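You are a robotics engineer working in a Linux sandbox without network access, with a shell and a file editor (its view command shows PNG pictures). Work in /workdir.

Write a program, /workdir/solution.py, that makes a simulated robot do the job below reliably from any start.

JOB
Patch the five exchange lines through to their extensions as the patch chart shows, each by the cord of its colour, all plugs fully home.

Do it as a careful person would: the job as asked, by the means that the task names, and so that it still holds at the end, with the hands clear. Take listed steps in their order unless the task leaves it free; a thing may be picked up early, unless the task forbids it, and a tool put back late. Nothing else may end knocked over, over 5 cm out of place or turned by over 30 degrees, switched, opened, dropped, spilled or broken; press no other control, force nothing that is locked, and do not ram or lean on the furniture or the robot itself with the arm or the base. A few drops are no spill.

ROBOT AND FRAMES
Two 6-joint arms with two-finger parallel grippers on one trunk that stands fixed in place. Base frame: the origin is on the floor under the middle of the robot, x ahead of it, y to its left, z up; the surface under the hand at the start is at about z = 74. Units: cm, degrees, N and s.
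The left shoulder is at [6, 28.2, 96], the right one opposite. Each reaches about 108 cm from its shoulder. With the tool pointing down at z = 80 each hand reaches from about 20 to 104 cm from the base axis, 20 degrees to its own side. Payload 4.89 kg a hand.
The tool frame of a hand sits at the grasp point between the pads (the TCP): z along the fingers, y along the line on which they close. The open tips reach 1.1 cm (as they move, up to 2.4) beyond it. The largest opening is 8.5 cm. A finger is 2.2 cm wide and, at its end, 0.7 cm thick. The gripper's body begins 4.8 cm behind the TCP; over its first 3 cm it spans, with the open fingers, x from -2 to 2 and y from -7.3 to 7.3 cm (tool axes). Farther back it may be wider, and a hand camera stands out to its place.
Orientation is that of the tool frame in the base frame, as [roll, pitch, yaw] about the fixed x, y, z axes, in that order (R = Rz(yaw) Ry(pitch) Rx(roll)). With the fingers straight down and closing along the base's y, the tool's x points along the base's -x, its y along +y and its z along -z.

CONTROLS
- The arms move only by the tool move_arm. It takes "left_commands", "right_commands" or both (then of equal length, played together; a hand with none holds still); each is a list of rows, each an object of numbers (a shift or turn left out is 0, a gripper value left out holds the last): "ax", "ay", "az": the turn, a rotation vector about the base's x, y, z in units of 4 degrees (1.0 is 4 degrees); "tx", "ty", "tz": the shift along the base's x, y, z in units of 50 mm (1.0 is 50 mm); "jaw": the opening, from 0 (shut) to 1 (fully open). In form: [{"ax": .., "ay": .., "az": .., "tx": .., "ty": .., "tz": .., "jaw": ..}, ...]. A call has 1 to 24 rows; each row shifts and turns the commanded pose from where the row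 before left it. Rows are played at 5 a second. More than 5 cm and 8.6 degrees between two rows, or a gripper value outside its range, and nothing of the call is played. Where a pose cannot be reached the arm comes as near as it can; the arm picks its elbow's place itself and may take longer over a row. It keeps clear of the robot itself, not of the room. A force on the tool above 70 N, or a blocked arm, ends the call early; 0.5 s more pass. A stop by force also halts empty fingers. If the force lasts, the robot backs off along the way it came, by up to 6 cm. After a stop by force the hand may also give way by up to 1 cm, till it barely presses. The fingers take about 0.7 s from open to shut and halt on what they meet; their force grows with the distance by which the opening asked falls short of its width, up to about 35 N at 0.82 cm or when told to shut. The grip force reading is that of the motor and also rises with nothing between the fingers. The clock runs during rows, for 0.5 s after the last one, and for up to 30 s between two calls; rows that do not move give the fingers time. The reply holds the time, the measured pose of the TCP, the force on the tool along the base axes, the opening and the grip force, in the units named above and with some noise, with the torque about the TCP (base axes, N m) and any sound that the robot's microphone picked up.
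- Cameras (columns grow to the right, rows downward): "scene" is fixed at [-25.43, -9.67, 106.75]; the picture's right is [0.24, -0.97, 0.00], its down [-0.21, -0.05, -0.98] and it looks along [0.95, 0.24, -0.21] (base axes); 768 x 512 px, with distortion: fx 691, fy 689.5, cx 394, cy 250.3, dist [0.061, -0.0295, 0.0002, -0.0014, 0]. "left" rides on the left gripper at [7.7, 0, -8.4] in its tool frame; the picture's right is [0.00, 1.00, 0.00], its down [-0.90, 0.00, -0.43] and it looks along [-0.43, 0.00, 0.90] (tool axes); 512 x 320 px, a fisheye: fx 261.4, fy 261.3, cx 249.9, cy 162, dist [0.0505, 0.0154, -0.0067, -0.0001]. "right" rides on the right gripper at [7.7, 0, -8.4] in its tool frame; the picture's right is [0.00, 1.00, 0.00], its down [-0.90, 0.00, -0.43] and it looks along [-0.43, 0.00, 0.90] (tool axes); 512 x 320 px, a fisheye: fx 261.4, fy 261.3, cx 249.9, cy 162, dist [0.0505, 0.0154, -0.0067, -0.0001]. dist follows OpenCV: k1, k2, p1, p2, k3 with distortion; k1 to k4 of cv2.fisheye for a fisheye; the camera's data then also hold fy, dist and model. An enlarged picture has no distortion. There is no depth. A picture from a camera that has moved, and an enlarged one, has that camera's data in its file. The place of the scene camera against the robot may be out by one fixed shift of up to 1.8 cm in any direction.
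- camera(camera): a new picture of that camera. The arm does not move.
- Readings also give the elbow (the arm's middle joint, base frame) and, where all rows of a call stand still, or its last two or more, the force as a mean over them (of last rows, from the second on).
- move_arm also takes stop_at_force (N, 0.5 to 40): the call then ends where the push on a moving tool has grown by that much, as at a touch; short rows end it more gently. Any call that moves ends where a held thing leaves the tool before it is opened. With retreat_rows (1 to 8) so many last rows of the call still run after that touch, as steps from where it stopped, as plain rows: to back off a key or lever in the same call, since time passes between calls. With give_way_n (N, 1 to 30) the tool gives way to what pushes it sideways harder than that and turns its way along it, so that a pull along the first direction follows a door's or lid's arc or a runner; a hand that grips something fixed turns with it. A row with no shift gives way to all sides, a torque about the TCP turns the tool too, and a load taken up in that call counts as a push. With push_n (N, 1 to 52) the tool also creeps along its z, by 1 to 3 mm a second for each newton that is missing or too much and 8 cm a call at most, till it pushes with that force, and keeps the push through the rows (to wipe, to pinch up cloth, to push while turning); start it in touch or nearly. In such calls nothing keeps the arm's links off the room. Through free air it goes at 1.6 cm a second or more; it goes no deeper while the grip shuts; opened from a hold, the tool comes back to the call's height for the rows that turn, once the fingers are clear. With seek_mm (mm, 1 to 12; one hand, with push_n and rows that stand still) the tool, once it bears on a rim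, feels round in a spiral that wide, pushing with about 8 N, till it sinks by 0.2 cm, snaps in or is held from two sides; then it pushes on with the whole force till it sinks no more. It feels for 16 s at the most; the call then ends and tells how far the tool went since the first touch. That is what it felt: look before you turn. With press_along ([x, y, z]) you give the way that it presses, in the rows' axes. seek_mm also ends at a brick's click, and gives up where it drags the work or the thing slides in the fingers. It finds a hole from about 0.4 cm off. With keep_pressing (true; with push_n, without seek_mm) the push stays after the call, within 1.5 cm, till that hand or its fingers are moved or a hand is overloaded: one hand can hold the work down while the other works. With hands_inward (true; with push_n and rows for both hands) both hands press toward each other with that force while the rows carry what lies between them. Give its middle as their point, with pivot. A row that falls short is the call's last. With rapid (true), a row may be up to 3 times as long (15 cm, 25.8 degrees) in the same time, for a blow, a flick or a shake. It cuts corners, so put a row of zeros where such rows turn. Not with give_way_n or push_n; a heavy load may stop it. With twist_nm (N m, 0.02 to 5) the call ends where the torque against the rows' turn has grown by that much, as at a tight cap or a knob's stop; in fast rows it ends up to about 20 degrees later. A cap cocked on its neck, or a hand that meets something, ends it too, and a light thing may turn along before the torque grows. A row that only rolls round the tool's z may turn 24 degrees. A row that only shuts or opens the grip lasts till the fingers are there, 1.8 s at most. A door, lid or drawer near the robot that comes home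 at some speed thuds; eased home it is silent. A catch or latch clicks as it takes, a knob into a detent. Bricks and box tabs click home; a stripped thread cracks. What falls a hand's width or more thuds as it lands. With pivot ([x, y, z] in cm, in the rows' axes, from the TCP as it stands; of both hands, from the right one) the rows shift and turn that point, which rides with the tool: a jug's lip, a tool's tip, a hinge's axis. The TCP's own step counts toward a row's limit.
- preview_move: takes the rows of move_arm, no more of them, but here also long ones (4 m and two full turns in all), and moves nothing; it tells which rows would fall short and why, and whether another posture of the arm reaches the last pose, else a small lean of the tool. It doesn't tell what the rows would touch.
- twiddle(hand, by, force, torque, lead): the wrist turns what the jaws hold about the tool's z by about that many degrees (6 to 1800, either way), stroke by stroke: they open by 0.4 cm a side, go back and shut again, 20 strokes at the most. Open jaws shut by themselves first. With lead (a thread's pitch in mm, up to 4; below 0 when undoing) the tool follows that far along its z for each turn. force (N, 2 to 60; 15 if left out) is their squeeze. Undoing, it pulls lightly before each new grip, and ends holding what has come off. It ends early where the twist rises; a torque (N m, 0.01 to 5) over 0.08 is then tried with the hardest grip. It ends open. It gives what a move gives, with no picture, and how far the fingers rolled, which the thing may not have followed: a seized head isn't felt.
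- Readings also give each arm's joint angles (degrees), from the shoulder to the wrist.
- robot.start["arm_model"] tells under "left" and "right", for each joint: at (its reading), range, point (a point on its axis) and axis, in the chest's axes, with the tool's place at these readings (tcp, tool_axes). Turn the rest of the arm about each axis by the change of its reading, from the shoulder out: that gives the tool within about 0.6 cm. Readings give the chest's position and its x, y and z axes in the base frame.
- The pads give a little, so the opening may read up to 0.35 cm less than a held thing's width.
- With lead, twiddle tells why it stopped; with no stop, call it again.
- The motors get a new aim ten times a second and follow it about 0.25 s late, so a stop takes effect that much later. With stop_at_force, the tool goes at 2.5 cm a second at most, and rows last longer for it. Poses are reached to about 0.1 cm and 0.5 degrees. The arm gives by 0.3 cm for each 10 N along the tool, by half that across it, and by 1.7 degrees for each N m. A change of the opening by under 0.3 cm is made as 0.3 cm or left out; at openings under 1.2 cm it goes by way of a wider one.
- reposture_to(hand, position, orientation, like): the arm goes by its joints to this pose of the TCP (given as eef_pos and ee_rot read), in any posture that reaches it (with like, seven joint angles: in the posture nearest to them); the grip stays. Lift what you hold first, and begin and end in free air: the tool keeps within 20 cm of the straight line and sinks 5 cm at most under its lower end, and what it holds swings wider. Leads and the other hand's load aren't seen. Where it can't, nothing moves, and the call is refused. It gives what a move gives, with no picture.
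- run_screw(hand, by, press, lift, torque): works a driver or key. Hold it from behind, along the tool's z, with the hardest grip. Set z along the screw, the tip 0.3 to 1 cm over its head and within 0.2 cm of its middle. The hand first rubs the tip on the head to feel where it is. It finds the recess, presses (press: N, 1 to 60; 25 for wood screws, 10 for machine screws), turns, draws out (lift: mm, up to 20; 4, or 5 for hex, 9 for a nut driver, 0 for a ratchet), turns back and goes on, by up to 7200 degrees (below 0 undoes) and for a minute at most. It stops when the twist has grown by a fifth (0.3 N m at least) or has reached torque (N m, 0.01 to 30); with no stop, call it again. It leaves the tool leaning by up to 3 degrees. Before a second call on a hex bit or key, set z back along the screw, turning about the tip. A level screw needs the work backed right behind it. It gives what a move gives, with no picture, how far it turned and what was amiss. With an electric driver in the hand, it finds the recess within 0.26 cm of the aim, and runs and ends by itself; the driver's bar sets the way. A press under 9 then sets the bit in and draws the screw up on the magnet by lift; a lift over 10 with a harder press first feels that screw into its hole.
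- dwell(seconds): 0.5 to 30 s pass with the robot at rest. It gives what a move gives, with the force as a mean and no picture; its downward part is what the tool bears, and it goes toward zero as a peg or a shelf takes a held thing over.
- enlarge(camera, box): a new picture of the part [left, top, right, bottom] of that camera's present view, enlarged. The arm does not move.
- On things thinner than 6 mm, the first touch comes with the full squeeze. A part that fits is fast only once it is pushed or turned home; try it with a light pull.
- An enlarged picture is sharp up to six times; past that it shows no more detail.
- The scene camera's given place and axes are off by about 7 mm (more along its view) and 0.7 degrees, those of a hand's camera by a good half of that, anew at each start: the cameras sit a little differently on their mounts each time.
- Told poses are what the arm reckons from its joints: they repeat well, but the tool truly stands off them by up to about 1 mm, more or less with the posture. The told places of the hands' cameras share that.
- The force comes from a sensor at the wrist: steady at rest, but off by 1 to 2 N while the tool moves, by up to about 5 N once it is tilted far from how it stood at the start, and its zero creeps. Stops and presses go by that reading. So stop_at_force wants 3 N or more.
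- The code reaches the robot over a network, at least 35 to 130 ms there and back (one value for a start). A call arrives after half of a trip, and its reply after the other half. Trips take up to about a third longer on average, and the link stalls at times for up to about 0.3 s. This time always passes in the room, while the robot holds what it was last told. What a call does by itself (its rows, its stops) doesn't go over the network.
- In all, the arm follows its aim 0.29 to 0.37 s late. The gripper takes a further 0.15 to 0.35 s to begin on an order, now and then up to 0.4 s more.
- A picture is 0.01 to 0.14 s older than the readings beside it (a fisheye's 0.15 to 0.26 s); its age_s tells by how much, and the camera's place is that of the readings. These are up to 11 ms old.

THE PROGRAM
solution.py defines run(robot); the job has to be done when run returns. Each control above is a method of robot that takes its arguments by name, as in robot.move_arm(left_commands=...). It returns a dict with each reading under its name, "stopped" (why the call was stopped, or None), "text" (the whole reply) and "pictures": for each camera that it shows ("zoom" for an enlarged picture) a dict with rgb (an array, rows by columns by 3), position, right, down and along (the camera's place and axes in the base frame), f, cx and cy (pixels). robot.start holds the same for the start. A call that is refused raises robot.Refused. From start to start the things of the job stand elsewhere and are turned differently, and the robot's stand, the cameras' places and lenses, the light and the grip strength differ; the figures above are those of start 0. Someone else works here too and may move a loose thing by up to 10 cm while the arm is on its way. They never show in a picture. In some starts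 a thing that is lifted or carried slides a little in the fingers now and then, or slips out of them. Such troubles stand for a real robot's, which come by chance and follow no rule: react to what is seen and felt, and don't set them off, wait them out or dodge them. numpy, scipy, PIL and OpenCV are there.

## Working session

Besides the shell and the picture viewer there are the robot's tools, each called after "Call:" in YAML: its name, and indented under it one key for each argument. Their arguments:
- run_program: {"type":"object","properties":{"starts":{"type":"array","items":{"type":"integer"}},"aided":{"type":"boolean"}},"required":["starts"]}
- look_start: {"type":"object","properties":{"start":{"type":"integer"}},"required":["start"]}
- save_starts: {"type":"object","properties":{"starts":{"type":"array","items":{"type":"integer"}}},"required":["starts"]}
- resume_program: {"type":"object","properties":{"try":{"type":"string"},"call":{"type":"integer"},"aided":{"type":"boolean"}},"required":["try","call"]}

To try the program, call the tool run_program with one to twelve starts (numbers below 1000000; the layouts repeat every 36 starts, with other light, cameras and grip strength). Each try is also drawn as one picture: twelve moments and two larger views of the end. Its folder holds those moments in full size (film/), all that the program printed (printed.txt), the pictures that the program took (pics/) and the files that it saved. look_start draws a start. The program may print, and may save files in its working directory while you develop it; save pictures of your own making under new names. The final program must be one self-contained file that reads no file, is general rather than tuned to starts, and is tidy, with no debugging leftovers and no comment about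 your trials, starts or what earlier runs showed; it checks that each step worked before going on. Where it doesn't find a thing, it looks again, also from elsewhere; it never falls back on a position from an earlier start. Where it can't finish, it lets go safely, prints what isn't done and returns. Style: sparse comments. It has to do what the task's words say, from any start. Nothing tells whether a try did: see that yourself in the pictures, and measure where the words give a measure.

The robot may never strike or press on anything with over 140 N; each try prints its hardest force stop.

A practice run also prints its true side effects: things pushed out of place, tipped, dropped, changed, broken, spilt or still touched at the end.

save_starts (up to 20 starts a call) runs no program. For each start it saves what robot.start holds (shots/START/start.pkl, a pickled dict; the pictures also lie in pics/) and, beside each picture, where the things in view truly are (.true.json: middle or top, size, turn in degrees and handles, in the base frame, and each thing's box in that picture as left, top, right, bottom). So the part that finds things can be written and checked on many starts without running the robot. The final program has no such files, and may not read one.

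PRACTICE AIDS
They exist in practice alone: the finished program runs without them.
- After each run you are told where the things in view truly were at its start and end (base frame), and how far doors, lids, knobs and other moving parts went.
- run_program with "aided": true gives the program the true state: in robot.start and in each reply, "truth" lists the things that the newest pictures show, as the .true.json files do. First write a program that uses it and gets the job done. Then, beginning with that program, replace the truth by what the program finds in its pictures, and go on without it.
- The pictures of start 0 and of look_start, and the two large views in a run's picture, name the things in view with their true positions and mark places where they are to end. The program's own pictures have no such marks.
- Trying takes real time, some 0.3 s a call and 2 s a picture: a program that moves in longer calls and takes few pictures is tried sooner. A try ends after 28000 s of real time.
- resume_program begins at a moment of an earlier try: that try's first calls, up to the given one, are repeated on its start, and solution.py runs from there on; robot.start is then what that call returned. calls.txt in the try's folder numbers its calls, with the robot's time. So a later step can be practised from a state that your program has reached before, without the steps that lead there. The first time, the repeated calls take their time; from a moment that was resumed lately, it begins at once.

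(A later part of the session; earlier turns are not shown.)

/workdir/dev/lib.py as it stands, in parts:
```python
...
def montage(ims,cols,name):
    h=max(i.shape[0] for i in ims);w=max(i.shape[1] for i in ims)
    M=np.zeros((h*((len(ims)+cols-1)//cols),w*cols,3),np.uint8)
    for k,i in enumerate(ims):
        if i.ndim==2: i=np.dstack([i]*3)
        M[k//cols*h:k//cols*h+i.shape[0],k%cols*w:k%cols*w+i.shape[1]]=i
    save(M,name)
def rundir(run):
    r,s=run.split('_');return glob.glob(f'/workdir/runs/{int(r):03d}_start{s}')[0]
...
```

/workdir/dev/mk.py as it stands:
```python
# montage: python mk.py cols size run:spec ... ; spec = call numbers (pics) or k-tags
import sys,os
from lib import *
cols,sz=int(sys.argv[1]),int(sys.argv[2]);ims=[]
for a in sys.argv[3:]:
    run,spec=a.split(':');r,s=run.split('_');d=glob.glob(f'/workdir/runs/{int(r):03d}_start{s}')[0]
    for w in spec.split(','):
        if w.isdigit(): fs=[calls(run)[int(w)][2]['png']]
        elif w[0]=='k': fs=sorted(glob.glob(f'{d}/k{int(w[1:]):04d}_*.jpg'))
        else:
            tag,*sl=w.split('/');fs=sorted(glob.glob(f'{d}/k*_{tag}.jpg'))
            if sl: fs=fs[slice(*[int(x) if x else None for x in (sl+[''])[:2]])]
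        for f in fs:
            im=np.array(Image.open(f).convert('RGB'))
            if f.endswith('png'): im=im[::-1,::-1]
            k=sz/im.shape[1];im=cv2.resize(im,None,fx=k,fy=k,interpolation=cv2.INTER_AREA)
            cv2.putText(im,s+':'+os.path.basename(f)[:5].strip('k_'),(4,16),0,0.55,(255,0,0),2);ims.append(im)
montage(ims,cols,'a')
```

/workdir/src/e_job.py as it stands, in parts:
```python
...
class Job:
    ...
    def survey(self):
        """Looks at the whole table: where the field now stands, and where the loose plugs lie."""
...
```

Call:
run_program:
  starts: [0,1,2,3,5,12,22,31]
  aided: true

```text
start 0: the program ran to its end; ended at 793 s after 482 calls; force stops 0; side effects: none; picture: runs/008_start0/film.png
truly, at the start (base frame, cm): patch cord middle [62.4, 27.9, 74.4]; jack plug middle [73.0, 21.2, 74.7], turned -136.0 degrees; jack plug middle [70.4, 17.8, 74.7], turned -130.0 degrees; patch cord middle [55.7, 26.7, 74.4]; jack plug middle [64.1, 16.5, 74.7], turned -150.0 degrees; jack plug middle [59.3, 14.6, 74.7], turned -152.0 degrees; patch cord middle [51.6, 14.6, 74.3]; jack plug middle [60.3, 5.2, 74.7], turned -150.0 degrees; jack plug middle [55.9, 2.1, 74.7], turned -150.0 degrees; patch cord middle [42.5, 9.7, 74.3]; jack plug middle [50.2, -0.4, 74.7], turned -155.0 degrees; jack plug middle [45.4, -3.0, 74.7], turned -155.0 degrees; patch cord middle [34.0, -0.9, 74.3]; jack plug middle [43.0, -10.7, 74.7], turned -149.0 degrees; jack plug middle [37.9, -12.8, 74.7], turned -149.0 degrees; jack field middle [70.3, -2.8, 78.4], turned -137.0 degrees
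truly, at the end (base frame, cm): patch cord middle [67.7, 22.1, 77.7]; jack plug middle [78.6, 14.6, 78.2], turned -160.0 degrees; jack plug middle [63.4, 9.0, 78.2], turned -160.0 degrees; patch cord middle [61.8, 19.2, 76.8]; jack plug middle [74.1, 12.9, 78.2], turned -159.0 degrees; jack plug middle [55.4, 6.1, 78.2], turned -161.0 degrees; patch cord middle [56.7, 18.0, 77.3]; jack plug middle [59.8, 7.7, 78.2], turned -159.0 degrees; jack plug middle [51.8, 4.8, 78.2], turned -161.0 degrees; patch cord middle [74.9, 28.2, 76.9]; jack plug middle [61.4, 20.8, 75.0], turned -18.0 degrees; jack plug middle [85.8, 17.2, 78.2], turned -160.0 degrees; patch cord middle [56.0, 18.0, 78.9]; jack plug middle [67.0, 10.4, 78.2], turned -160.0 degrees; jack plug middle [48.2, 3.4, 78.2], turned -160.0 degrees; jack field middle [69.3, 4.1, 78.4], turned -160.0 degrees
9 {'brown': 0, 'blue': 0, 'green': 0, 'orange': 9, 'grey': 0}

start 1: the program ran to its end; ended at 827 s after 479 calls; force stops 0; side effects: none; picture: runs/008_start1/film.png
truly, at the start (base frame, cm): patch cord middle [65.7, 28.1, 74.4]; jack plug middle [76.8, 21.2, 74.7], turned -129.0 degrees; jack plug middle [73.7, 18.7, 74.7], turned -127.0 degrees; patch cord middle [61.3, 25.1, 74.4]; jack plug middle [66.3, 12.5, 74.7], turned -165.0 degrees; jack plug middle [61.6, 12.8, 74.7], turned -166.0 degrees; patch cord middle [51.7, 13.7, 74.3]; jack plug middle [60.2, 4.0, 74.7], turned -151.0 degrees; jack plug middle [55.7, 1.1, 74.7], turned -151.0 degrees; patch cord middle [39.0, 5.9, 74.3]; jack plug middle [50.3, 0.1, 74.7], turned -130.0 degrees; jack plug middle [47.1, -4.3, 74.7], turned -130.0 degrees; patch cord middle [28.3, -3.3, 74.3]; jack plug middle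 [40.2, -9.1, 74.7], turned -128.0 degrees; jack plug middle [36.3, -12.9, 74.7], turned -128.0 degrees; jack field middle [69.1, -7.1, 78.4], turned -141.0 degrees
truly, at the end (base frame, cm): patch cord middle [61.3, 10.4, 77.2]; jack plug middle [74.5, 5.8, 78.2], turned -141.0 degrees; jack plug middle [62.0, -4.4, 78.2], turned -141.0 degrees; patch cord middle [55.3, 6.5, 76.2]; jack plug middle [55.4, -9.9, 78.2], turned -141.0 degrees; jack plug middle [61.4, 8.2, 75.0], turned 121.0 degrees; patch cord middle [54.0, 1.8, 76.8]; jack plug middle [59.1, -6.8, 78.2], turned -141.0 degrees; jack plug middle [52.4, -12.2, 78.2], turned -142.0 degrees; patch cord middle [65.2, 11.5, 76.3]; jack plug middle [80.4, 10.6, 78.2], turned -140.0 degrees; jack plug middle [67.9, 0.4, 78.2], turned -141.0 degrees; patch cord middle [50.5, 0.9, 76.4]; jack plug middle [64.9, -2.0, 78.2], turned -140.0 degrees; jack plug middle [49.5, -14.7, 78.2], turned -141.0 degrees; jack field middle [69.1, -7.1, 78.4], turned -141.0 degrees
9 {'brown': 0, 'blue': 9, 'green': 0, 'orange': 0, 'grey': 0}

start 2: the program ran to its end; ended at 589 s after 336 calls; force stops 0; side effects: none; picture: runs/008_start2/film.png
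truly, at the start (base frame, cm): patch cord middle [68.8, 34.9, 75.1]; jack plug middle [75.1, 23.8, 74.7], turned -167.0 degrees; jack plug middle [69.9, 22.2, 74.7], turned -167.0 degrees; patch cord middle [60.1, 22.5, 74.3]; jack plug middle [68.8, 12.5, 74.7], turned -150.0 degrees; jack plug middle [63.8, 10.5, 74.7], turned -150.0 degrees; patch cord middle [46.9, 12.6, 74.3]; jack plug middle [58.1, 6.2, 74.7], turned -132.0 degrees; jack plug middle [54.8, 2.0, 74.7], turned -132.0 degrees; patch cord middle [39.6, 2.0, 74.3]; jack plug middle [51.2, -3.2, 74.7], turned -127.0 degrees; jack plug middle [48.3, -7.8, 74.7], turned -127.0 degrees; patch cord middle [29.4, -2.4, 74.3]; jack plug middle [41.1, -8.8, 74.7], turned -130.0 degrees; jack plug middle [37.0, -12.4, 74.7], turned -130.0 degrees; jack field middle [70.5, -4.6, 78.4], turned -135.0 degrees
truly, at the end (base frame, cm): patch cord middle [62.5, 12.5, 77.1]; jack plug middle [74.5, 8.9, 78.2], turned -135.0 degrees; jack plug middle [63.1, -2.6, 78.2], turned -135.0 degrees; patch cord middle [56.1, 6.7, 76.4]; jack plug middle [71.1, 5.5, 78.2], turned -135.0 degrees; jack plug middle [57.1, -8.7, 78.2], turned -135.0 degrees; patch cord middle [48.5, 0.3, 76.0]; jack plug middle [60.5, -5.3, 78.2], turned -135.0 degrees; jack plug middle [54.4, -11.5, 78.2], turned -135.0 degrees; patch cord middle [64.9, 15.6, 76.9]; jack plug middle [68.5, 2.8, 78.2], turned 46.0 degrees; jack plug middle [79.9, 14.3, 78.2], turned -134.0 degrees; patch cord middle [50.5, 1.1, 76.6]; jack plug middle [65.8, 0.0, 78.2], turned -134.0 degrees; jack plug middle [51.7, -14.2, 78.2], turned -135.0 degrees; jack field middle [70.5, -4.6, 78.4], turned -135.0 degrees
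10 {'brown': 0, 'blue': 0, 'green': 0, 'orange': 0, 'grey': 0}

start 3: the program ran to its end; ended at 690 s after 398 calls; force stops 0; side effects: none; picture: runs/008_start3/film.png
truly, at the start (base frame, cm): patch cord middle [68.8, 29.0, 74.3]; jack plug middle [79.7, 22.7, 74.7], turned -133.0 degrees; jack plug middle [76.4, 18.4, 74.7], turned -133.0 degrees; patch cord middle [55.1, 15.9, 74.4]; jack plug middle [68.4, 14.8, 74.7], turned -109.0 degrees; jack plug middle [66.1, 9.9, 74.7], turned -106.0 degrees; patch cord middle [52.9, 16.7, 74.5]; jack plug middle [60.1, 4.8, 74.7], turned -160.0 degrees; jack plug middle [53.9, 4.4, 74.7], turned -158.0 degrees; patch cord middle [40.3, 1.3, 74.3]; jack plug middle [52.6, -1.7, 74.7], turned -117.0 degrees; jack plug middle [50.5, -6.7, 74.7], turned -117.0 degrees; patch cord middle [31.8, -6.5, 74.3]; jack plug middle [44.1, -11.8, 74.7], turned -125.0 degrees; jack plug middle [40.3, -15.7, 74.7], turned -125.0 degrees; jack field middle [70.2, -5.8, 78.4], turned -134.0 degrees
truly, at the end (base frame, cm): patch cord middle [60.4, 8.6, 79.5]; jack plug middle [74.1, 7.7, 78.2], turned -134.0 degrees; jack plug middle [62.8, -3.9, 78.2], turned -134.0 degrees; patch cord middle [63.6, 3.3, 79.4]; jack plug middle [56.8, -10.1, 78.2], turned -134.0 degrees; jack plug middle [70.7, 4.3, 78.2], turned -134.0 degrees; patch cord middle [48.2, -1.0, 76.1]; jack plug middle [60.2, -6.7, 78.2], turned -134.0 degrees; jack plug middle [54.2, -12.8, 78.2], turned -134.0 degrees; patch cord middle [63.8, 13.1, 76.8]; jack plug middle [79.3, 13.2, 78.2], turned -134.0 degrees; jack plug middle [68.1, 1.6, 78.2], turned -134.0 degrees; patch cord middle [50.3, -0.5, 76.5]; jack plug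 middle [65.4, -1.2, 78.2], turned -134.0 degrees; jack plug middle [51.6, -15.6, 78.2], turned -134.0 degrees; jack field middle [70.2, -5.8, 78.4], turned -134.0 degrees
10 {'brown': 0, 'blue': 4, 'green': 0, 'orange': 0, 'grey': 0}

start 5: the program ran to its end; ended at 689 s after 406 calls; force stops 0; side effects: none; picture: runs/008_start5/film.png
truly, at the start (base frame, cm): patch cord middle [65.2, 26.5, 74.5]; jack plug middle [77.7, 22.8, 74.7], turned -118.0 degrees; jack plug middle [74.8, 18.2, 74.7], turned -118.0 degrees; patch cord middle [59.4, 21.4, 74.3]; jack plug middle [68.2, 11.5, 74.7], turned -146.0 degrees; jack plug middle [63.2, 9.3, 74.7], turned -151.0 degrees; patch cord middle [47.2, 11.0, 74.3]; jack plug middle [58.2, 4.4, 74.7], turned -133.0 degrees; jack plug middle [54.8, 0.2, 74.7], turned -133.0 degrees; patch cord middle [43.2, 9.0, 74.8]; jack plug middle [50.5, 0.3, 74.7], turned 46.0 degrees; jack plug middle [46.3, -3.5, 74.7], turned 11.0 degrees; patch cord middle [34.3, 3.8, 74.3]; jack plug middle [40.3, -8.1, 74.7], turned -163.0 degrees; jack plug middle [34.9, -8.7, 74.7], turned -165.0 degrees; jack field middle [71.8, -4.5, 78.4], turned -138.0 degrees
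truly, at the end (base frame, cm): patch cord middle [62.8, 13.1, 76.0]; jack plug middle [76.6, 9.2, 78.2], turned -140.0 degrees; jack plug middle [64.2, -1.2, 78.2], turned -140.0 degrees; patch cord middle [58.6, 8.9, 76.3]; jack plug middle [72.9, 6.1, 78.2], turned -140.0 degrees; jack plug middle [57.7, -6.7, 78.2], turned -140.0 degrees; patch cord middle [53.1, 4.5, 77.0]; jack plug middle [61.3, -3.7, 78.2], turned -140.0 degrees; jack plug middle [54.8, -9.2, 78.2], turned -140.0 degrees; patch cord middle [68.4, 17.8, 76.2]; jack plug middle [82.4, 14.1, 78.2], turned -140.0 degrees; jack plug middle [70.0, 3.7, 78.2], turned -140.0 degrees; patch cord middle [52.9, 4.3, 78.8]; jack plug middle [67.1, 1.2, 78.2], turned -140.0 degrees; jack plug middle [51.9, -11.7, 78.2], turned -140.0 degrees; jack field middle [71.4, -3.8, 78.4], turned -140.0 degrees
10 {'brown': 0, 'blue': 0, 'green': 0, 'orange': 3, 'grey': 0}

start 12: the program ran to its end; ended at 557 s after 322 calls; force stops 0; side effects: none; picture: runs/008_start12/film.png
truly, at the start (base frame, cm): patch cord middle [64.7, 27.6, 74.3]; jack plug middle [76.1, 22.1, 74.7], turned -128.0 degrees; jack plug middle [73.1, 17.6, 74.7], turned -128.0 degrees; patch cord middle [54.7, 17.7, 74.3]; jack plug middle [66.6, 11.7, 74.7], turned -128.0 degrees; jack plug middle [62.6, 8.0, 74.7], turned -128.0 degrees; patch cord middle [50.1, 9.8, 74.3]; jack plug middle [61.2, 3.3, 74.7], turned -133.0 degrees; jack plug middle [57.8, -0.9, 74.7], turned -133.0 degrees; patch cord middle [40.5, 3.7, 74.3]; jack plug middle [51.6, -2.5, 74.7], turned -132.0 degrees; jack plug middle [48.3, -6.8, 74.7], turned -132.0 degrees; patch cord middle [29.8, -2.4, 74.3]; jack plug middle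 [41.3, -9.0, 74.7], turned -131.0 degrees; jack plug middle [37.2, -12.6, 74.7], turned -131.0 degrees; jack field middle [68.8, -6.8, 78.4], turned -135.0 degrees
truly, at the end (base frame, cm): patch cord middle [59.5, 9.4, 76.9]; jack plug middle [61.4, -4.8, 78.2], turned -135.0 degrees; jack plug middle [72.9, 6.6, 78.2], turned 44.0 degrees; patch cord middle [57.2, 3.6, 76.7]; jack plug middle [55.3, -10.9, 78.2], turned -136.0 degrees; jack plug middle [69.5, 3.2, 78.2], turned -135.0 degrees; patch cord middle [46.8, -1.7, 76.1]; jack plug middle [58.7, -7.5, 78.2], turned -135.0 degrees; jack plug middle [52.6, -13.6, 78.2], turned -135.0 degrees; patch cord middle [63.5, 13.5, 76.0]; jack plug middle [78.3, 11.9, 78.2], turned -135.0 degrees; jack plug middle [66.8, 0.5, 78.2], turned -135.0 degrees; patch cord middle [49.0, -1.0, 76.2]; jack plug middle [64.1, -2.2, 78.2], turned -135.0 degrees; jack plug middle [49.9, -16.3, 78.2], turned -135.0 degrees; jack field middle [68.8, -6.8, 78.4], turned -135.0 degrees
10 {'brown': 0, 'blue': 0, 'green': 0, 'orange': 0, 'grey': 0}

start 22: the program ran to its end; ended at 668 s after 372 calls; force stops 0; side effects: none; picture: runs/008_start22/film.png
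truly, at the start (base frame, cm): patch cord middle [67.4, 27.9, 74.3]; jack plug middle [79.4, 23.8, 74.7], turned -120.0 degrees; jack plug middle [76.9, 19.1, 74.7], turned -124.0 degrees; patch cord middle [63.6, 22.5, 74.5]; jack plug middle [70.4, 11.7, 74.7], turned -158.0 degrees; jack plug middle [68.3, 11.0, 74.7], turned -148.0 degrees; patch cord middle [46.8, 7.5, 74.3]; jack plug middle [59.1, 4.6, 74.7], turned -118.0 degrees; jack plug middle [57.5, -0.7, 74.7], turned -116.0 degrees; patch cord middle [41.5, 7.0, 74.5]; jack plug middle [50.6, -1.8, 74.7], turned -146.0 degrees; jack plug middle [46.2, -5.1, 74.7], turned -146.0 degrees; patch cord middle [33.8, 2.2, 74.3]; jack plug middle [41.8, -8.4, 74.7], turned -154.0 degrees; jack plug middle [36.6, -10.0, 74.7], turned -154.0 degrees; jack field middle [70.7, -5.8, 78.4], turned -135.0 degrees
truly, at the end (base frame, cm): patch cord middle [62.1, 9.7, 76.8]; jack plug middle [63.3, -3.9, 78.2], turned -135.0 degrees; jack plug middle [74.8, 7.6, 78.2], turned -134.0 degrees; patch cord middle [58.8, 7.1, 75.9]; jack plug middle [74.3, 11.1, 74.7], turned -113.0 degrees; jack plug middle [57.3, -10.0, 78.2], turned -135.0 degrees; patch cord middle [48.8, -0.7, 76.1]; jack plug middle [60.7, -6.6, 78.2], turned -135.0 degrees; jack plug middle [54.6, -12.7, 78.2], turned -135.0 degrees; patch cord middle [64.4, 11.2, 77.3]; jack plug middle [80.1, 13.0, 78.2], turned -134.0 degrees; jack plug middle [68.7, 1.5, 78.2], turned -135.0 degrees; patch cord middle [50.9, 0.0, 76.5]; jack plug middle [66.0, -1.2, 78.2], turned -135.0 degrees; jack plug middle [51.9, -15.3, 78.2], turned -135.0 degrees
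no plug can be taken
9 {'brown': 0, 'blue': 4, 'green': 0, 'orange': 0, 'grey': 0}

start 31: the program ran to its end; ended at 455 s after 257 calls; force stops 0; side effects: none; picture: runs/008_start31/film.png
truly, at the start (base frame, cm): patch cord middle [65.9, 24.0, 74.3]; jack plug middle [78.6, 23.8, 74.7], turned -104.0 degrees; jack plug middle [77.6, 18.5, 74.7], turned -103.0 degrees; patch cord middle [56.1, 20.2, 74.3]; jack plug middle [68.2, 15.7, 74.7], turned -120.0 degrees; jack plug middle [65.5, 11.3, 74.7], turned -125.0 degrees; patch cord middle [45.1, 14.1, 74.3]; jack plug middle [56.1, 7.4, 74.7], turned -134.0 degrees; jack plug middle [52.6, 3.2, 74.7], turned -134.0 degrees; patch cord middle [45.6, 2.6, 74.3]; jack plug middle [56.0, -4.7, 74.7], turned -138.0 degrees; jack plug middle [52.2, -8.6, 74.7], turned -138.0 degrees; patch cord middle [33.6, -8.8, 74.3]; jack plug middle [46.2, -13.1, 74.7], turned -120.0 degrees; jack plug middle [42.8, -17.4, 74.7], turned -120.0 degrees; jack field middle [68.4, -10.0, 78.4], turned -133.0 degrees
truly, at the end (base frame, cm): patch cord middle [57.8, 5.9, 76.8]; jack plug middle [72.2, 3.6, 78.2], turned -134.0 degrees; jack plug middle [61.0, -8.2, 78.2], turned -134.0 degrees; patch cord middle [54.3, 1.2, 76.4]; jack plug middle [68.9, 0.1, 78.2], turned -133.0 degrees; jack plug middle [55.1, -14.5, 78.2], turned -133.0 degrees; patch cord middle [46.0, 14.4, 74.3]; jack plug middle [56.1, 7.4, 74.7], turned -134.0 degrees; jack plug middle [55.7, 5.7, 74.7], turned -125.0 degrees; patch cord middle [62.1, 9.6, 76.7]; jack plug middle [77.4, 9.1, 78.2], turned -133.0 degrees; jack plug middle [66.3, -2.7, 78.2], turned -134.0 degrees; patch cord middle [48.4, -4.9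, 76.1]; jack plug middle [63.6, -5.5, 78.2], turned -133.0 degrees; jack plug middle [49.9, -20.0, 78.2], turned -134.0 degrees
no plug can be taken
8 {'brown': 0, 'blue': 0, 'green': 0, 'orange': 0, 'grey': 0}
```

```bash
cd /workdir
for s in 0 1 2 3 5 12 22 31; do echo "#### $s"; grep -E "==|TROUBLE|HEARD|Error" runs/008_start$s/log.txt | awk '{ $2=""; printf "%s;", $0}' | sed 's/TROUBLE the /!/g; s/  */ /g' | cut -c1-900; echo; grep "push" runs/008_start$s/log.txt | grep "] True" | awk '{printf "%s/%s ", $4,$5}'; echo; done
```

```text
#### 0
26 == grey E;53 == grey 5;81 == blue D;118 == blue 1;147 == brown 4;176 == brown C;204 == orange A;233 == orange 2;245 !cord is caught;256 == green 3;287 == green F;318 == orange 2;331 !plug is not seen in the fingers;342 == orange 2;349 TROUBLE something is in the way of the fingers;358 == orange 2;364 TROUBLE something is in the way of the fingers;373 == orange 2;382 !cord is caught;393 == orange 2;404 !cord is caught;415 == orange 2;424 !cord is caught;436 == orange 2;447 !cord is caught;457 == orange 2;467 !cord is caught;

16/2.9 22/2.89 22/2.96 16/2.94 16/2.87 22/2.92 22/2.89 22/2.89 22/2.89 
#### 1
26 == orange A;55 == orange 2;84 == grey E;111 == grey 5;137 == blue D;165 == blue 1;174 !cord is caught;185 == green 3;212 == green F;241 == brown 4;271 == brown C;305 == blue 1;318 !cord is caught;329 == blue 1;335 TROUBLE something is in the way of the fingers;344 == blue 1;355 !cord is caught;366 == blue 1;378 !cord is caught;388 == blue 1;399 !cord is caught;410 == blue 1;419 !cord is caught;430 == blue 1;441 !cord is caught;452 == blue 1;463 !cord is caught;

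22/3.06 22/3.13 22/3.04 16/3.01 22/3.0 22/3.05 16/2.98 22/3.01 16/2.79 
#### 2
26 == grey E;53 == grey 5;80 == blue D;110 == blue 1;142 == brown 4;169 == brown C;197 == orange A;223 == orange 2;266 == green 3;294 == green F;

22/3.03 22/2.96 22/3.01 16/2.81 22/3.04 16/2.97 16/3.0 22/2.85 22/2.97 22/3.0 
#### 3
26 == orange A;54 == orange 2;82 == grey E;108 == grey 5;135 == blue D;144 !cord is caught;155 == blue D;166 !cord is caught;177 == green 3;206 == green F;233 == brown 4;261 == brown C;287 == blue D;296 !cord is caught;307 == blue D;317 !cord is caught;328 == blue D;357 == blue 1;

22/2.96 28/3.18 16/2.85 16/2.91 16/2.91 22/2.96 22/2.94 16/2.95 22/2.92 22/2.85 
#### 5
26 == grey E;64 == grey 5;92 == blue D;120 == blue 1;148 == brown 4;176 == brown C;203 == orange A;213 !cord is caught;223 == orange A;256 == green 3;285 == green F;313 == orange 2;322 !fingers did not shut on the barrel alone;331 == orange 2;342 !cord is caught;354 == orange 2;

28/3.01 28/2.95 28/3.44 22/2.94 22/2.9 22/2.95 28/3.28 16/2.92 28/3.25 16/2.86 
#### 12
26 == orange A;55 == orange 2;84 == grey E;112 == grey 5;143 == blue D;169 == blue 1;198 == green 3;225 == green F;251 == brown 4;280 == brown C;

28/3.31 28/3.17 22/2.94 22/2.93 16/2.9 28/3.07 22/2.94 16/2.95 28/3.11 28/3.07 
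#### 22
26 == orange A;54 == orange 2;81 == grey E;110 == grey 5;137 == green 3;163 == green F;189 == brown 4;216 == brown C;244 == blue D;255 !cord is caught;266 == blue D;272 TROUBLE something is in the way of the fingers;283 == blue D;294 !cord is caught;305 == blue D;332 !plug did not find the jack;343 == blue D;

28/2.97 22/3.04 22/2.93 22/2.97 16/2.94 16/2.97 22/2.96 16/3.01 22/3.1 
#### 31
26 == orange A;57 == orange 2;85 == green 3;111 == green F;137 == blue D;171 == blue 1;200 == brown 4;227 == brown C;

22/2.88 22/2.88 16/2.92 16/3.01 16/2.88 22/2.92 16/2.93 28/2.91 
```

```bash
cd /workdir/dev && cat > ms.py <<'EOF'
# survey montage, cropped: python ms.py cols run:from:to ...
import sys,os
from lib import *
cols=int(sys.argv[1]);ims=[]
for a in sys.argv[2:]:
    run,*sl=a.split(':');d=rundir(run)
    for f in sorted(glob.glob(f'{d}/k*_survey.jpg'))[slice(*[int(x) if x else None for x in (sl+['',''])[:2]])]:
        im=np.array(Image.open(f).convert('RGB'))[30:470,100:800]
        k=1900/cols/im.shape[1];im=cv2.resize(im,None,fx=k,fy=k,interpolation=cv2.INTER_AREA)
        cv2.putText(im,run+':'+str(int(os.path.basename(f)[1:5])),(4,im.shape[0]-6),0,0.55,(255,0,0),2);ims.append(im)
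montage(ims,cols,'a')
EOF
python ms.py 4 8_0:0:12 8_1:3:11; sed -n '/^233 /,/^256 /p' ../runs/008_start0/log.txt | grep -vE "option" | cut -c1-130; sed -n '/^165 /,/^185 /p' ../runs/008_start1/log.txt | grep -vE "option" | cut -c1-130; grep survey ../runs/008_start0/log.txt | cut -c1-60 | tr '\n' ';'
```

```text
233 394 survey [ 0.05 -0.01  0.  ] 0.01 0.99
233 394 == orange 2
235 399 grasp Grasp(landing=1.6, opening=2.0, place=-1.1, retreat=np.float64(1.6), cost=2.24596905708313)
239 408 down [ 0.04 -0.05  0.25] [ 0.2 -1.1  2.6] stopped in row 8 (left hand): the force on the tool changed by as much as was as
242 413 shut 1.44 [-0.8 -0.8  0.6]
244 418 carry [ 5.54 12.82  9.6 ] [-0.5 -0.2 -1.3] 1.44 None
245 423 carry [-2.96  9.09  9.36] [-2.9 -3.7 -1.1] 1.44 stopped in row 9 (left hand): the force on the tool changed by as much as 
245 423 TROUBLE the cord is caught
256 435 survey [-0.03  0.04  0.  ] -0.03 0.99
165 289 survey [-0.   -0.02  0.  ] 0.02 0.99
165 289 == blue 1
167 295 grasp Grasp(landing=-1.1, opening=2.4, place=-1.1, retreat=0.0, cost=0.008999999612569809)
171 304 down [0.03 0.03 0.03] [-0.2  0.   0.6] None
172 306 shut 1.4 [-0.4  0.2  0.1]
173 309 carry [10.13 15.48  9.49] [-0.2 -0.1 -0.7] 1.4 None
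174 316 carry [-2.   10.78  9.39] [-2.7 -5.5 -1.2] 1.4 stopped in row 8 (left hand): the force on the tool changed by as much as w
174 316 TROUBLE the cord is caught
185 327 survey [-0.01  0.01  0.  ] -0.01 0.99
26 32 survey [ 0.04 -0.03  0.  ] 0.02 0.99;53 79 survey [-0.03 -0.02  0.  ] -0.01 0.99;81 124 survey [0.02 0.02 0.  ] -0.0 0.99;118 190 survey [ 0.   -0.01  0.  ] -0.01 0.99;147 235 survey [-0.01  0.01  0.  ] -0.03 0.99;176 287 survey [-0.01 -0.01  0.  ] 0.05 0.99;204 332 survey [-0.01 -0.01  0.  ] -0.02 0.99;233 394 survey [ 0.05 -0.01  0.  ] 0.01 0.99;256 435 survey [-0.03  0.04  0.  ] -0.03 0.99;287 492 survey [ 0.02 -0.02  0.  ] 0.02 0.99;318 542 survey [ 0.01 -0.03  0.  ] 0.01 0.99;342 581 survey [-0.03  0.01  0.  ] 0.0 0.99;358 603 survey [0.02 0.02 0.  ] 0.01 0.99;373 623 survey [-0.01  0.01  0.  ] -0.02 0.99;393 654 survey [-1.41  1.73  0.  ] -6.33 0.97;415 689 survey [-1.19  1.47  0.  ] -5.46 0.98;436 724 survey [-1.66  1.97  0.  ] -6.59 0.97;457 756 survey [-0.31  0.42  0.  ] -1.56 0.99;
```

View /workdir/view/a.png

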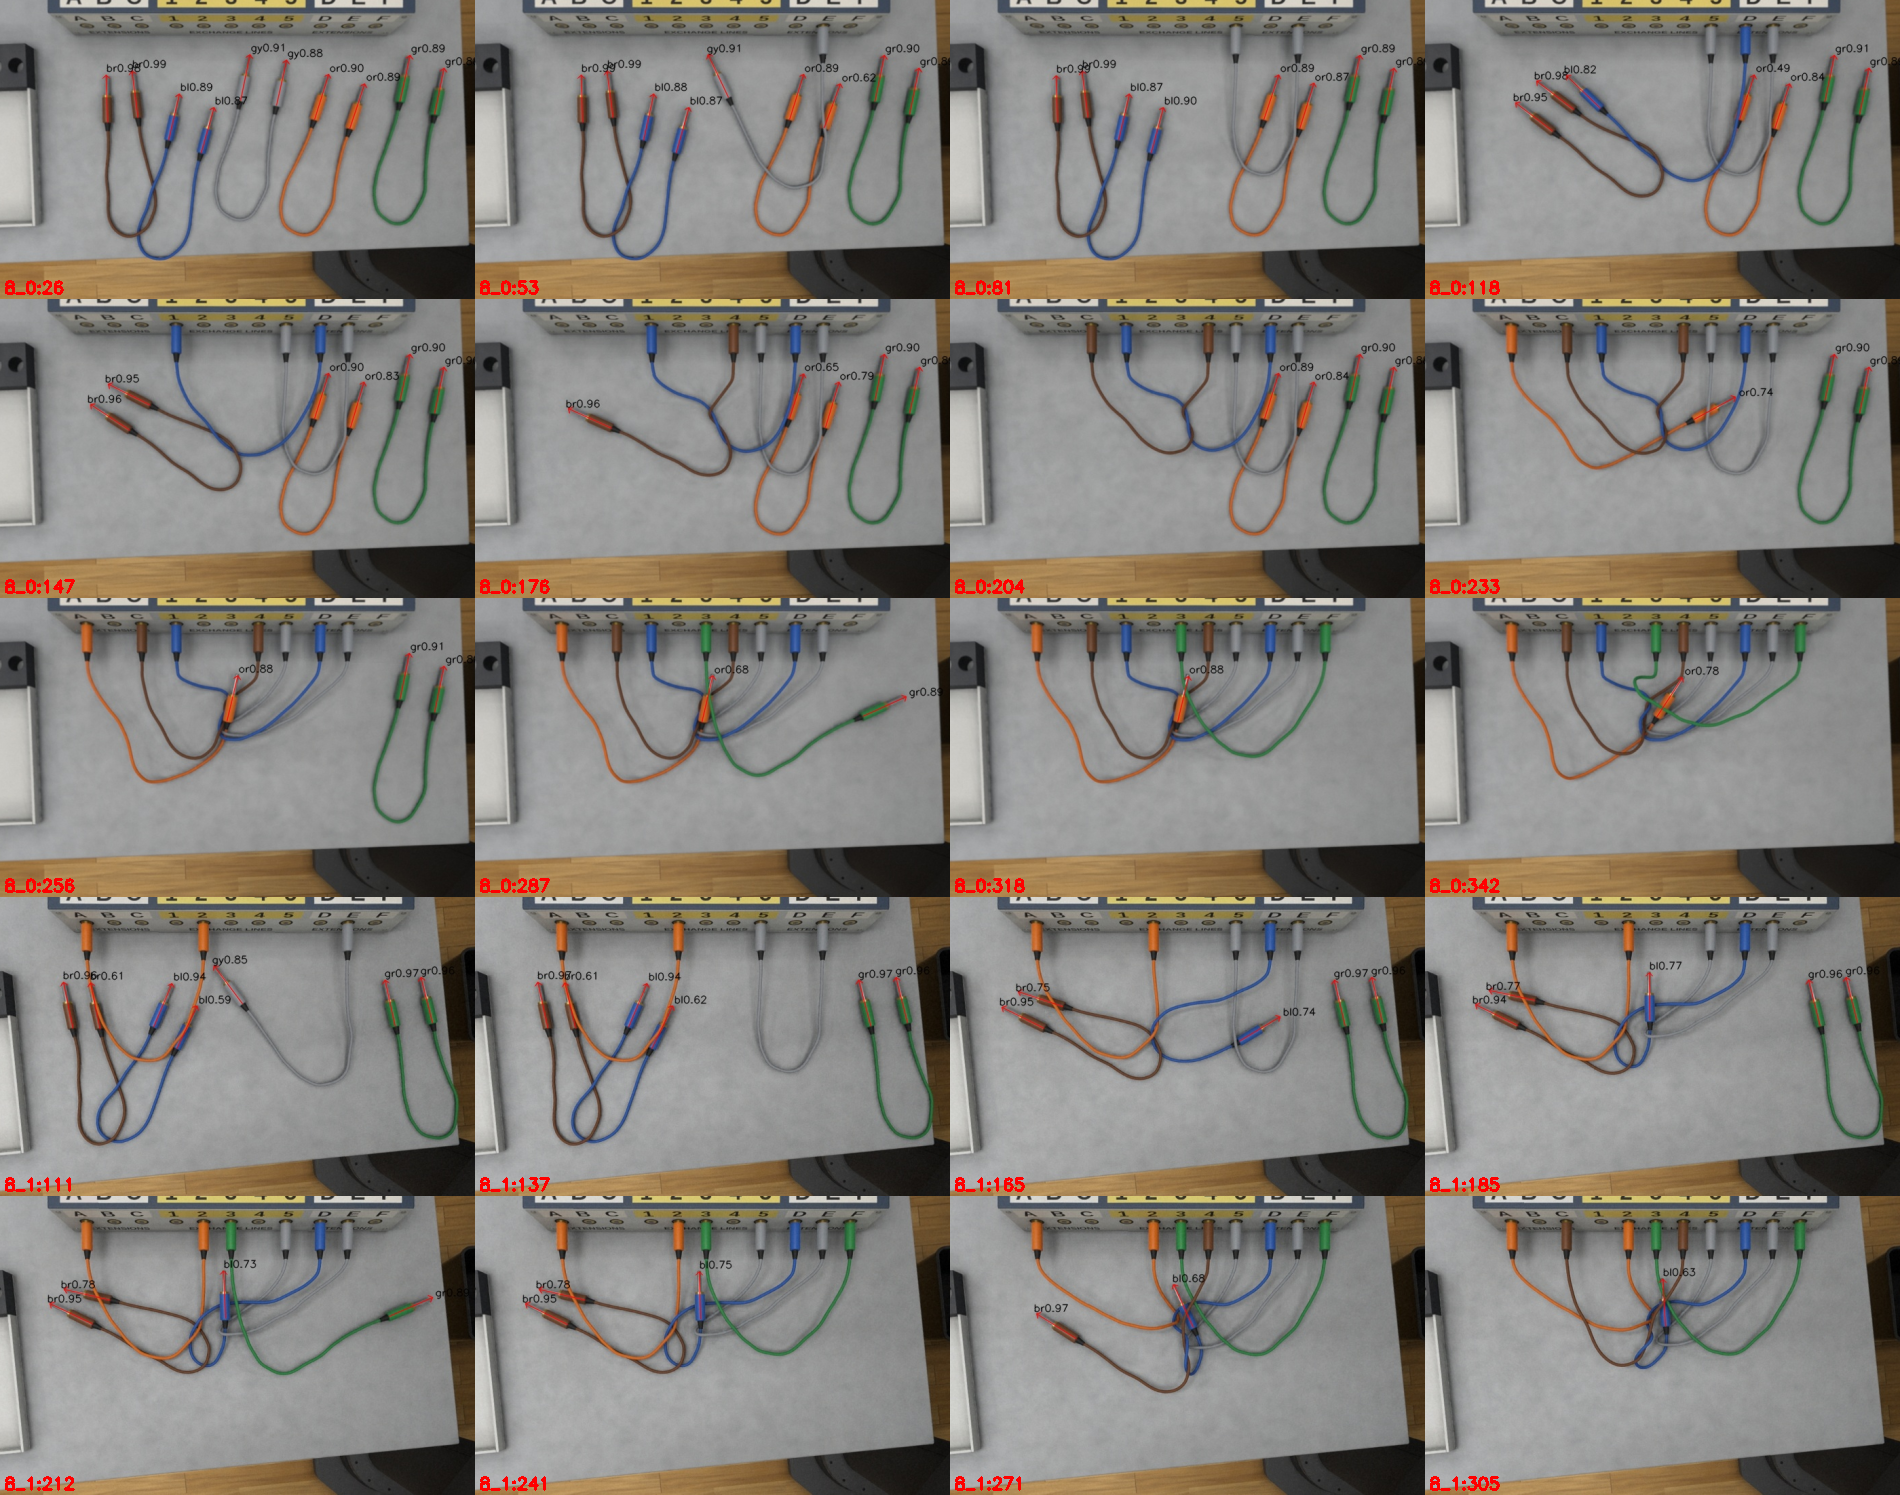

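```bash
cd /workdir/dev && python ms.py 4 8_3:2:7 8_3:12:15 8_22:2:3 8_22:4:5 8_22:8:12 8_31:0:3 8_31:8:9 8_12:5:6 8_12:10:11; grep -E "option" ../runs/008_start31/log.txt | sed -n '18,27p'; sed -n '/^135 /,/^155 /p' ../runs/008_start3/log.txt | grep -vE "option" | cut -c1-110; sed -n '/^305 /,$p' ../runs/008_start22/log.txt | cut -c1-130
```

```text
57 92 option brown [-27.09   7.17] 31 4 0.0
57 92 option brown [-31.58  10.16] 31 4 0.14
85 139 option green [17.5   8.43] 13 3 0.0
85 139 option green [22.94  7.99] 14 3 0.0
85 139 option grey [-2.77 14.52] 8 E 5.0
85 139 option grey [-4.21 15.4 ] -1 E 6.99
85 139 option blue [-13.44  11.16] 8 D 0.0
85 139 option blue [-18.41  12.16] 11 D 5.73
85 139 option brown [-27.13   7.16] 31 4 0.01
85 139 option brown [-31.59  10.15] 31 4 0.17
135 234 survey [ 0.03 -0.    0.  ] 0.01 0.98
135 234 == blue D
137 239 grasp Grasp(landing=-1.4, opening=2.4, place=-1.4, retreat=0.0, cost=0.0)
141 249 down [-0.06 -0.1   0.05] [-0.2 -0.5  0.3] None
142 250 shut 1.45 [-0.3 -0.1  0.3]
143 254 carry [-7.86  9.56  9.43] [-0.4 -0.4 -0.9] 1.45 None
144 259 carry [1.82 9.11 9.58] [ 4.9  0.9 -1.8] 1.45 stopped in row 6 (left hand): the force on the tool chang
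144 259 TROUBLE the cord is caught
155 271 survey [0.01 0.01 0.  ] -0.01 0.98
305 547 survey [0.01 0.   0.  ] -0.01 0.98
305 547 option blue [ 1.88 11.11] -48 D 4.74
305 547 option blue [-12.06   6.7 ] -3 D 9.4
305 547 == blue D
307 552 grasp Grasp(landing=3.6, opening=1.4, place=-1.1, retreat=0.0, cost=4.146355628967285)
311 562 down [ 0.03 -0.09  0.01] [-0.5  0.2  2. ] None
314 569 shut 1.4 [-0.4 -0.5  1.1]
315 573 carry [ 1.04 12.02  9.47] [ 0.2 -0.2  0.4] 1.4 None
316 578 carry [12.44  8.97  9.49] [0.7 0.1 0.6] 1.4 None
317 581 carry [12.36  7.3   6.15] [ 0.2 -0.1  0.8] 1.4 None
319 582 hold prior [-0.97 -0.    1.91] -0.2 true [-0.97 -0.03  0.89] 87 [78.2, 80.1] -0.0
319 582 mark boot 0.72 0.99
319 582 mark brass 1.02 1.0
319 582 hold seen [-1.72  0.    1.7 ] 3.7 true [-0.97 -0.03  0.89] 87 [78.2, 80.1] -0.0
320 582 ring [-0.01 -0.    0.02] 0.86
322 587 enter 0.73 [-0.5  1.2 -1.4] stopped in row 10 (left hand): the force on the tool changed by as much as was asked; the comm
327 594 enter -0.0 [-0.36  1.48  0.3 ] stopped in row 6 (left hand): the force on the tool changed by as much as was asked; the co
331 602 enter 0.78 [ 0.14  1.27 -0.3 ] stopped in row 2 (left hand): it sank and bears again, or is held from two sides; the comma
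332 604 TROUBLE the plug did not find the jack
343 617 survey [-0.01 -0.01  0.  ] -0.01 0.98
343 617 option blue [14.51 10.78] -46 D 0.0
343 617 option blue [-13.78   3.99] -4 D None
343 617 == blue D
345 622 grasp Grasp(landing=-1.4, opening=2.4, place=-1.4, retreat=np.float64(3.6999999999999997), cost=0.0)
349 632 down [ 0.02 -0.07  0.01] [-0.3 -0.3  1. ] None
350 633 shut 1.4 [-0.5 -0.5  1.2]
352 640 carry [10.72 14.44  9.53] [ 0.5 -0.2  0.2] 1.4 None
353 643 carry [12.35  8.91  9.53] [-0.1  0.1  0.4] 1.4 None
354 645 carry [12.44  7.71  6.15] [ 0.  -0.2  1. ] 1.4 None
356 646 hold prior [-1.33 -0.    1.98] -0.3 true [-1.29 -0.03  1.89] 86 [76.9, 79.5] -4.0
356 646 mark boot 0.14 0.99
356 646 mark brass 0.02 0.99
356 646 hold seen [-1.4   0.    2.01] -2.4 true [-1.29 -0.03  1.89] 86 [76.9, 79.5] -4.0
357 646 ring [-0.01 -0.    0.01] 0.91
360 653 enter 1.24 [-1.48 -2.48 -0.4 ] stopped in row 13 (left hand): the force on the tool changed by as much as was asked; the c
361 656 push 16 1.98 [-0.55 -5.94 -2.4 ] False 1.4 True
362 659 push 22 3.1 [-2.86 19.37  2.  ] True 1.4 False
363 660 eased 3.1 [-2.35  9.12  0.5 ]
372 667 survey [0.   0.03 0.  ] 0.01 0.98
372 667 option blue [-14.65   3.69] 21 1 None
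```

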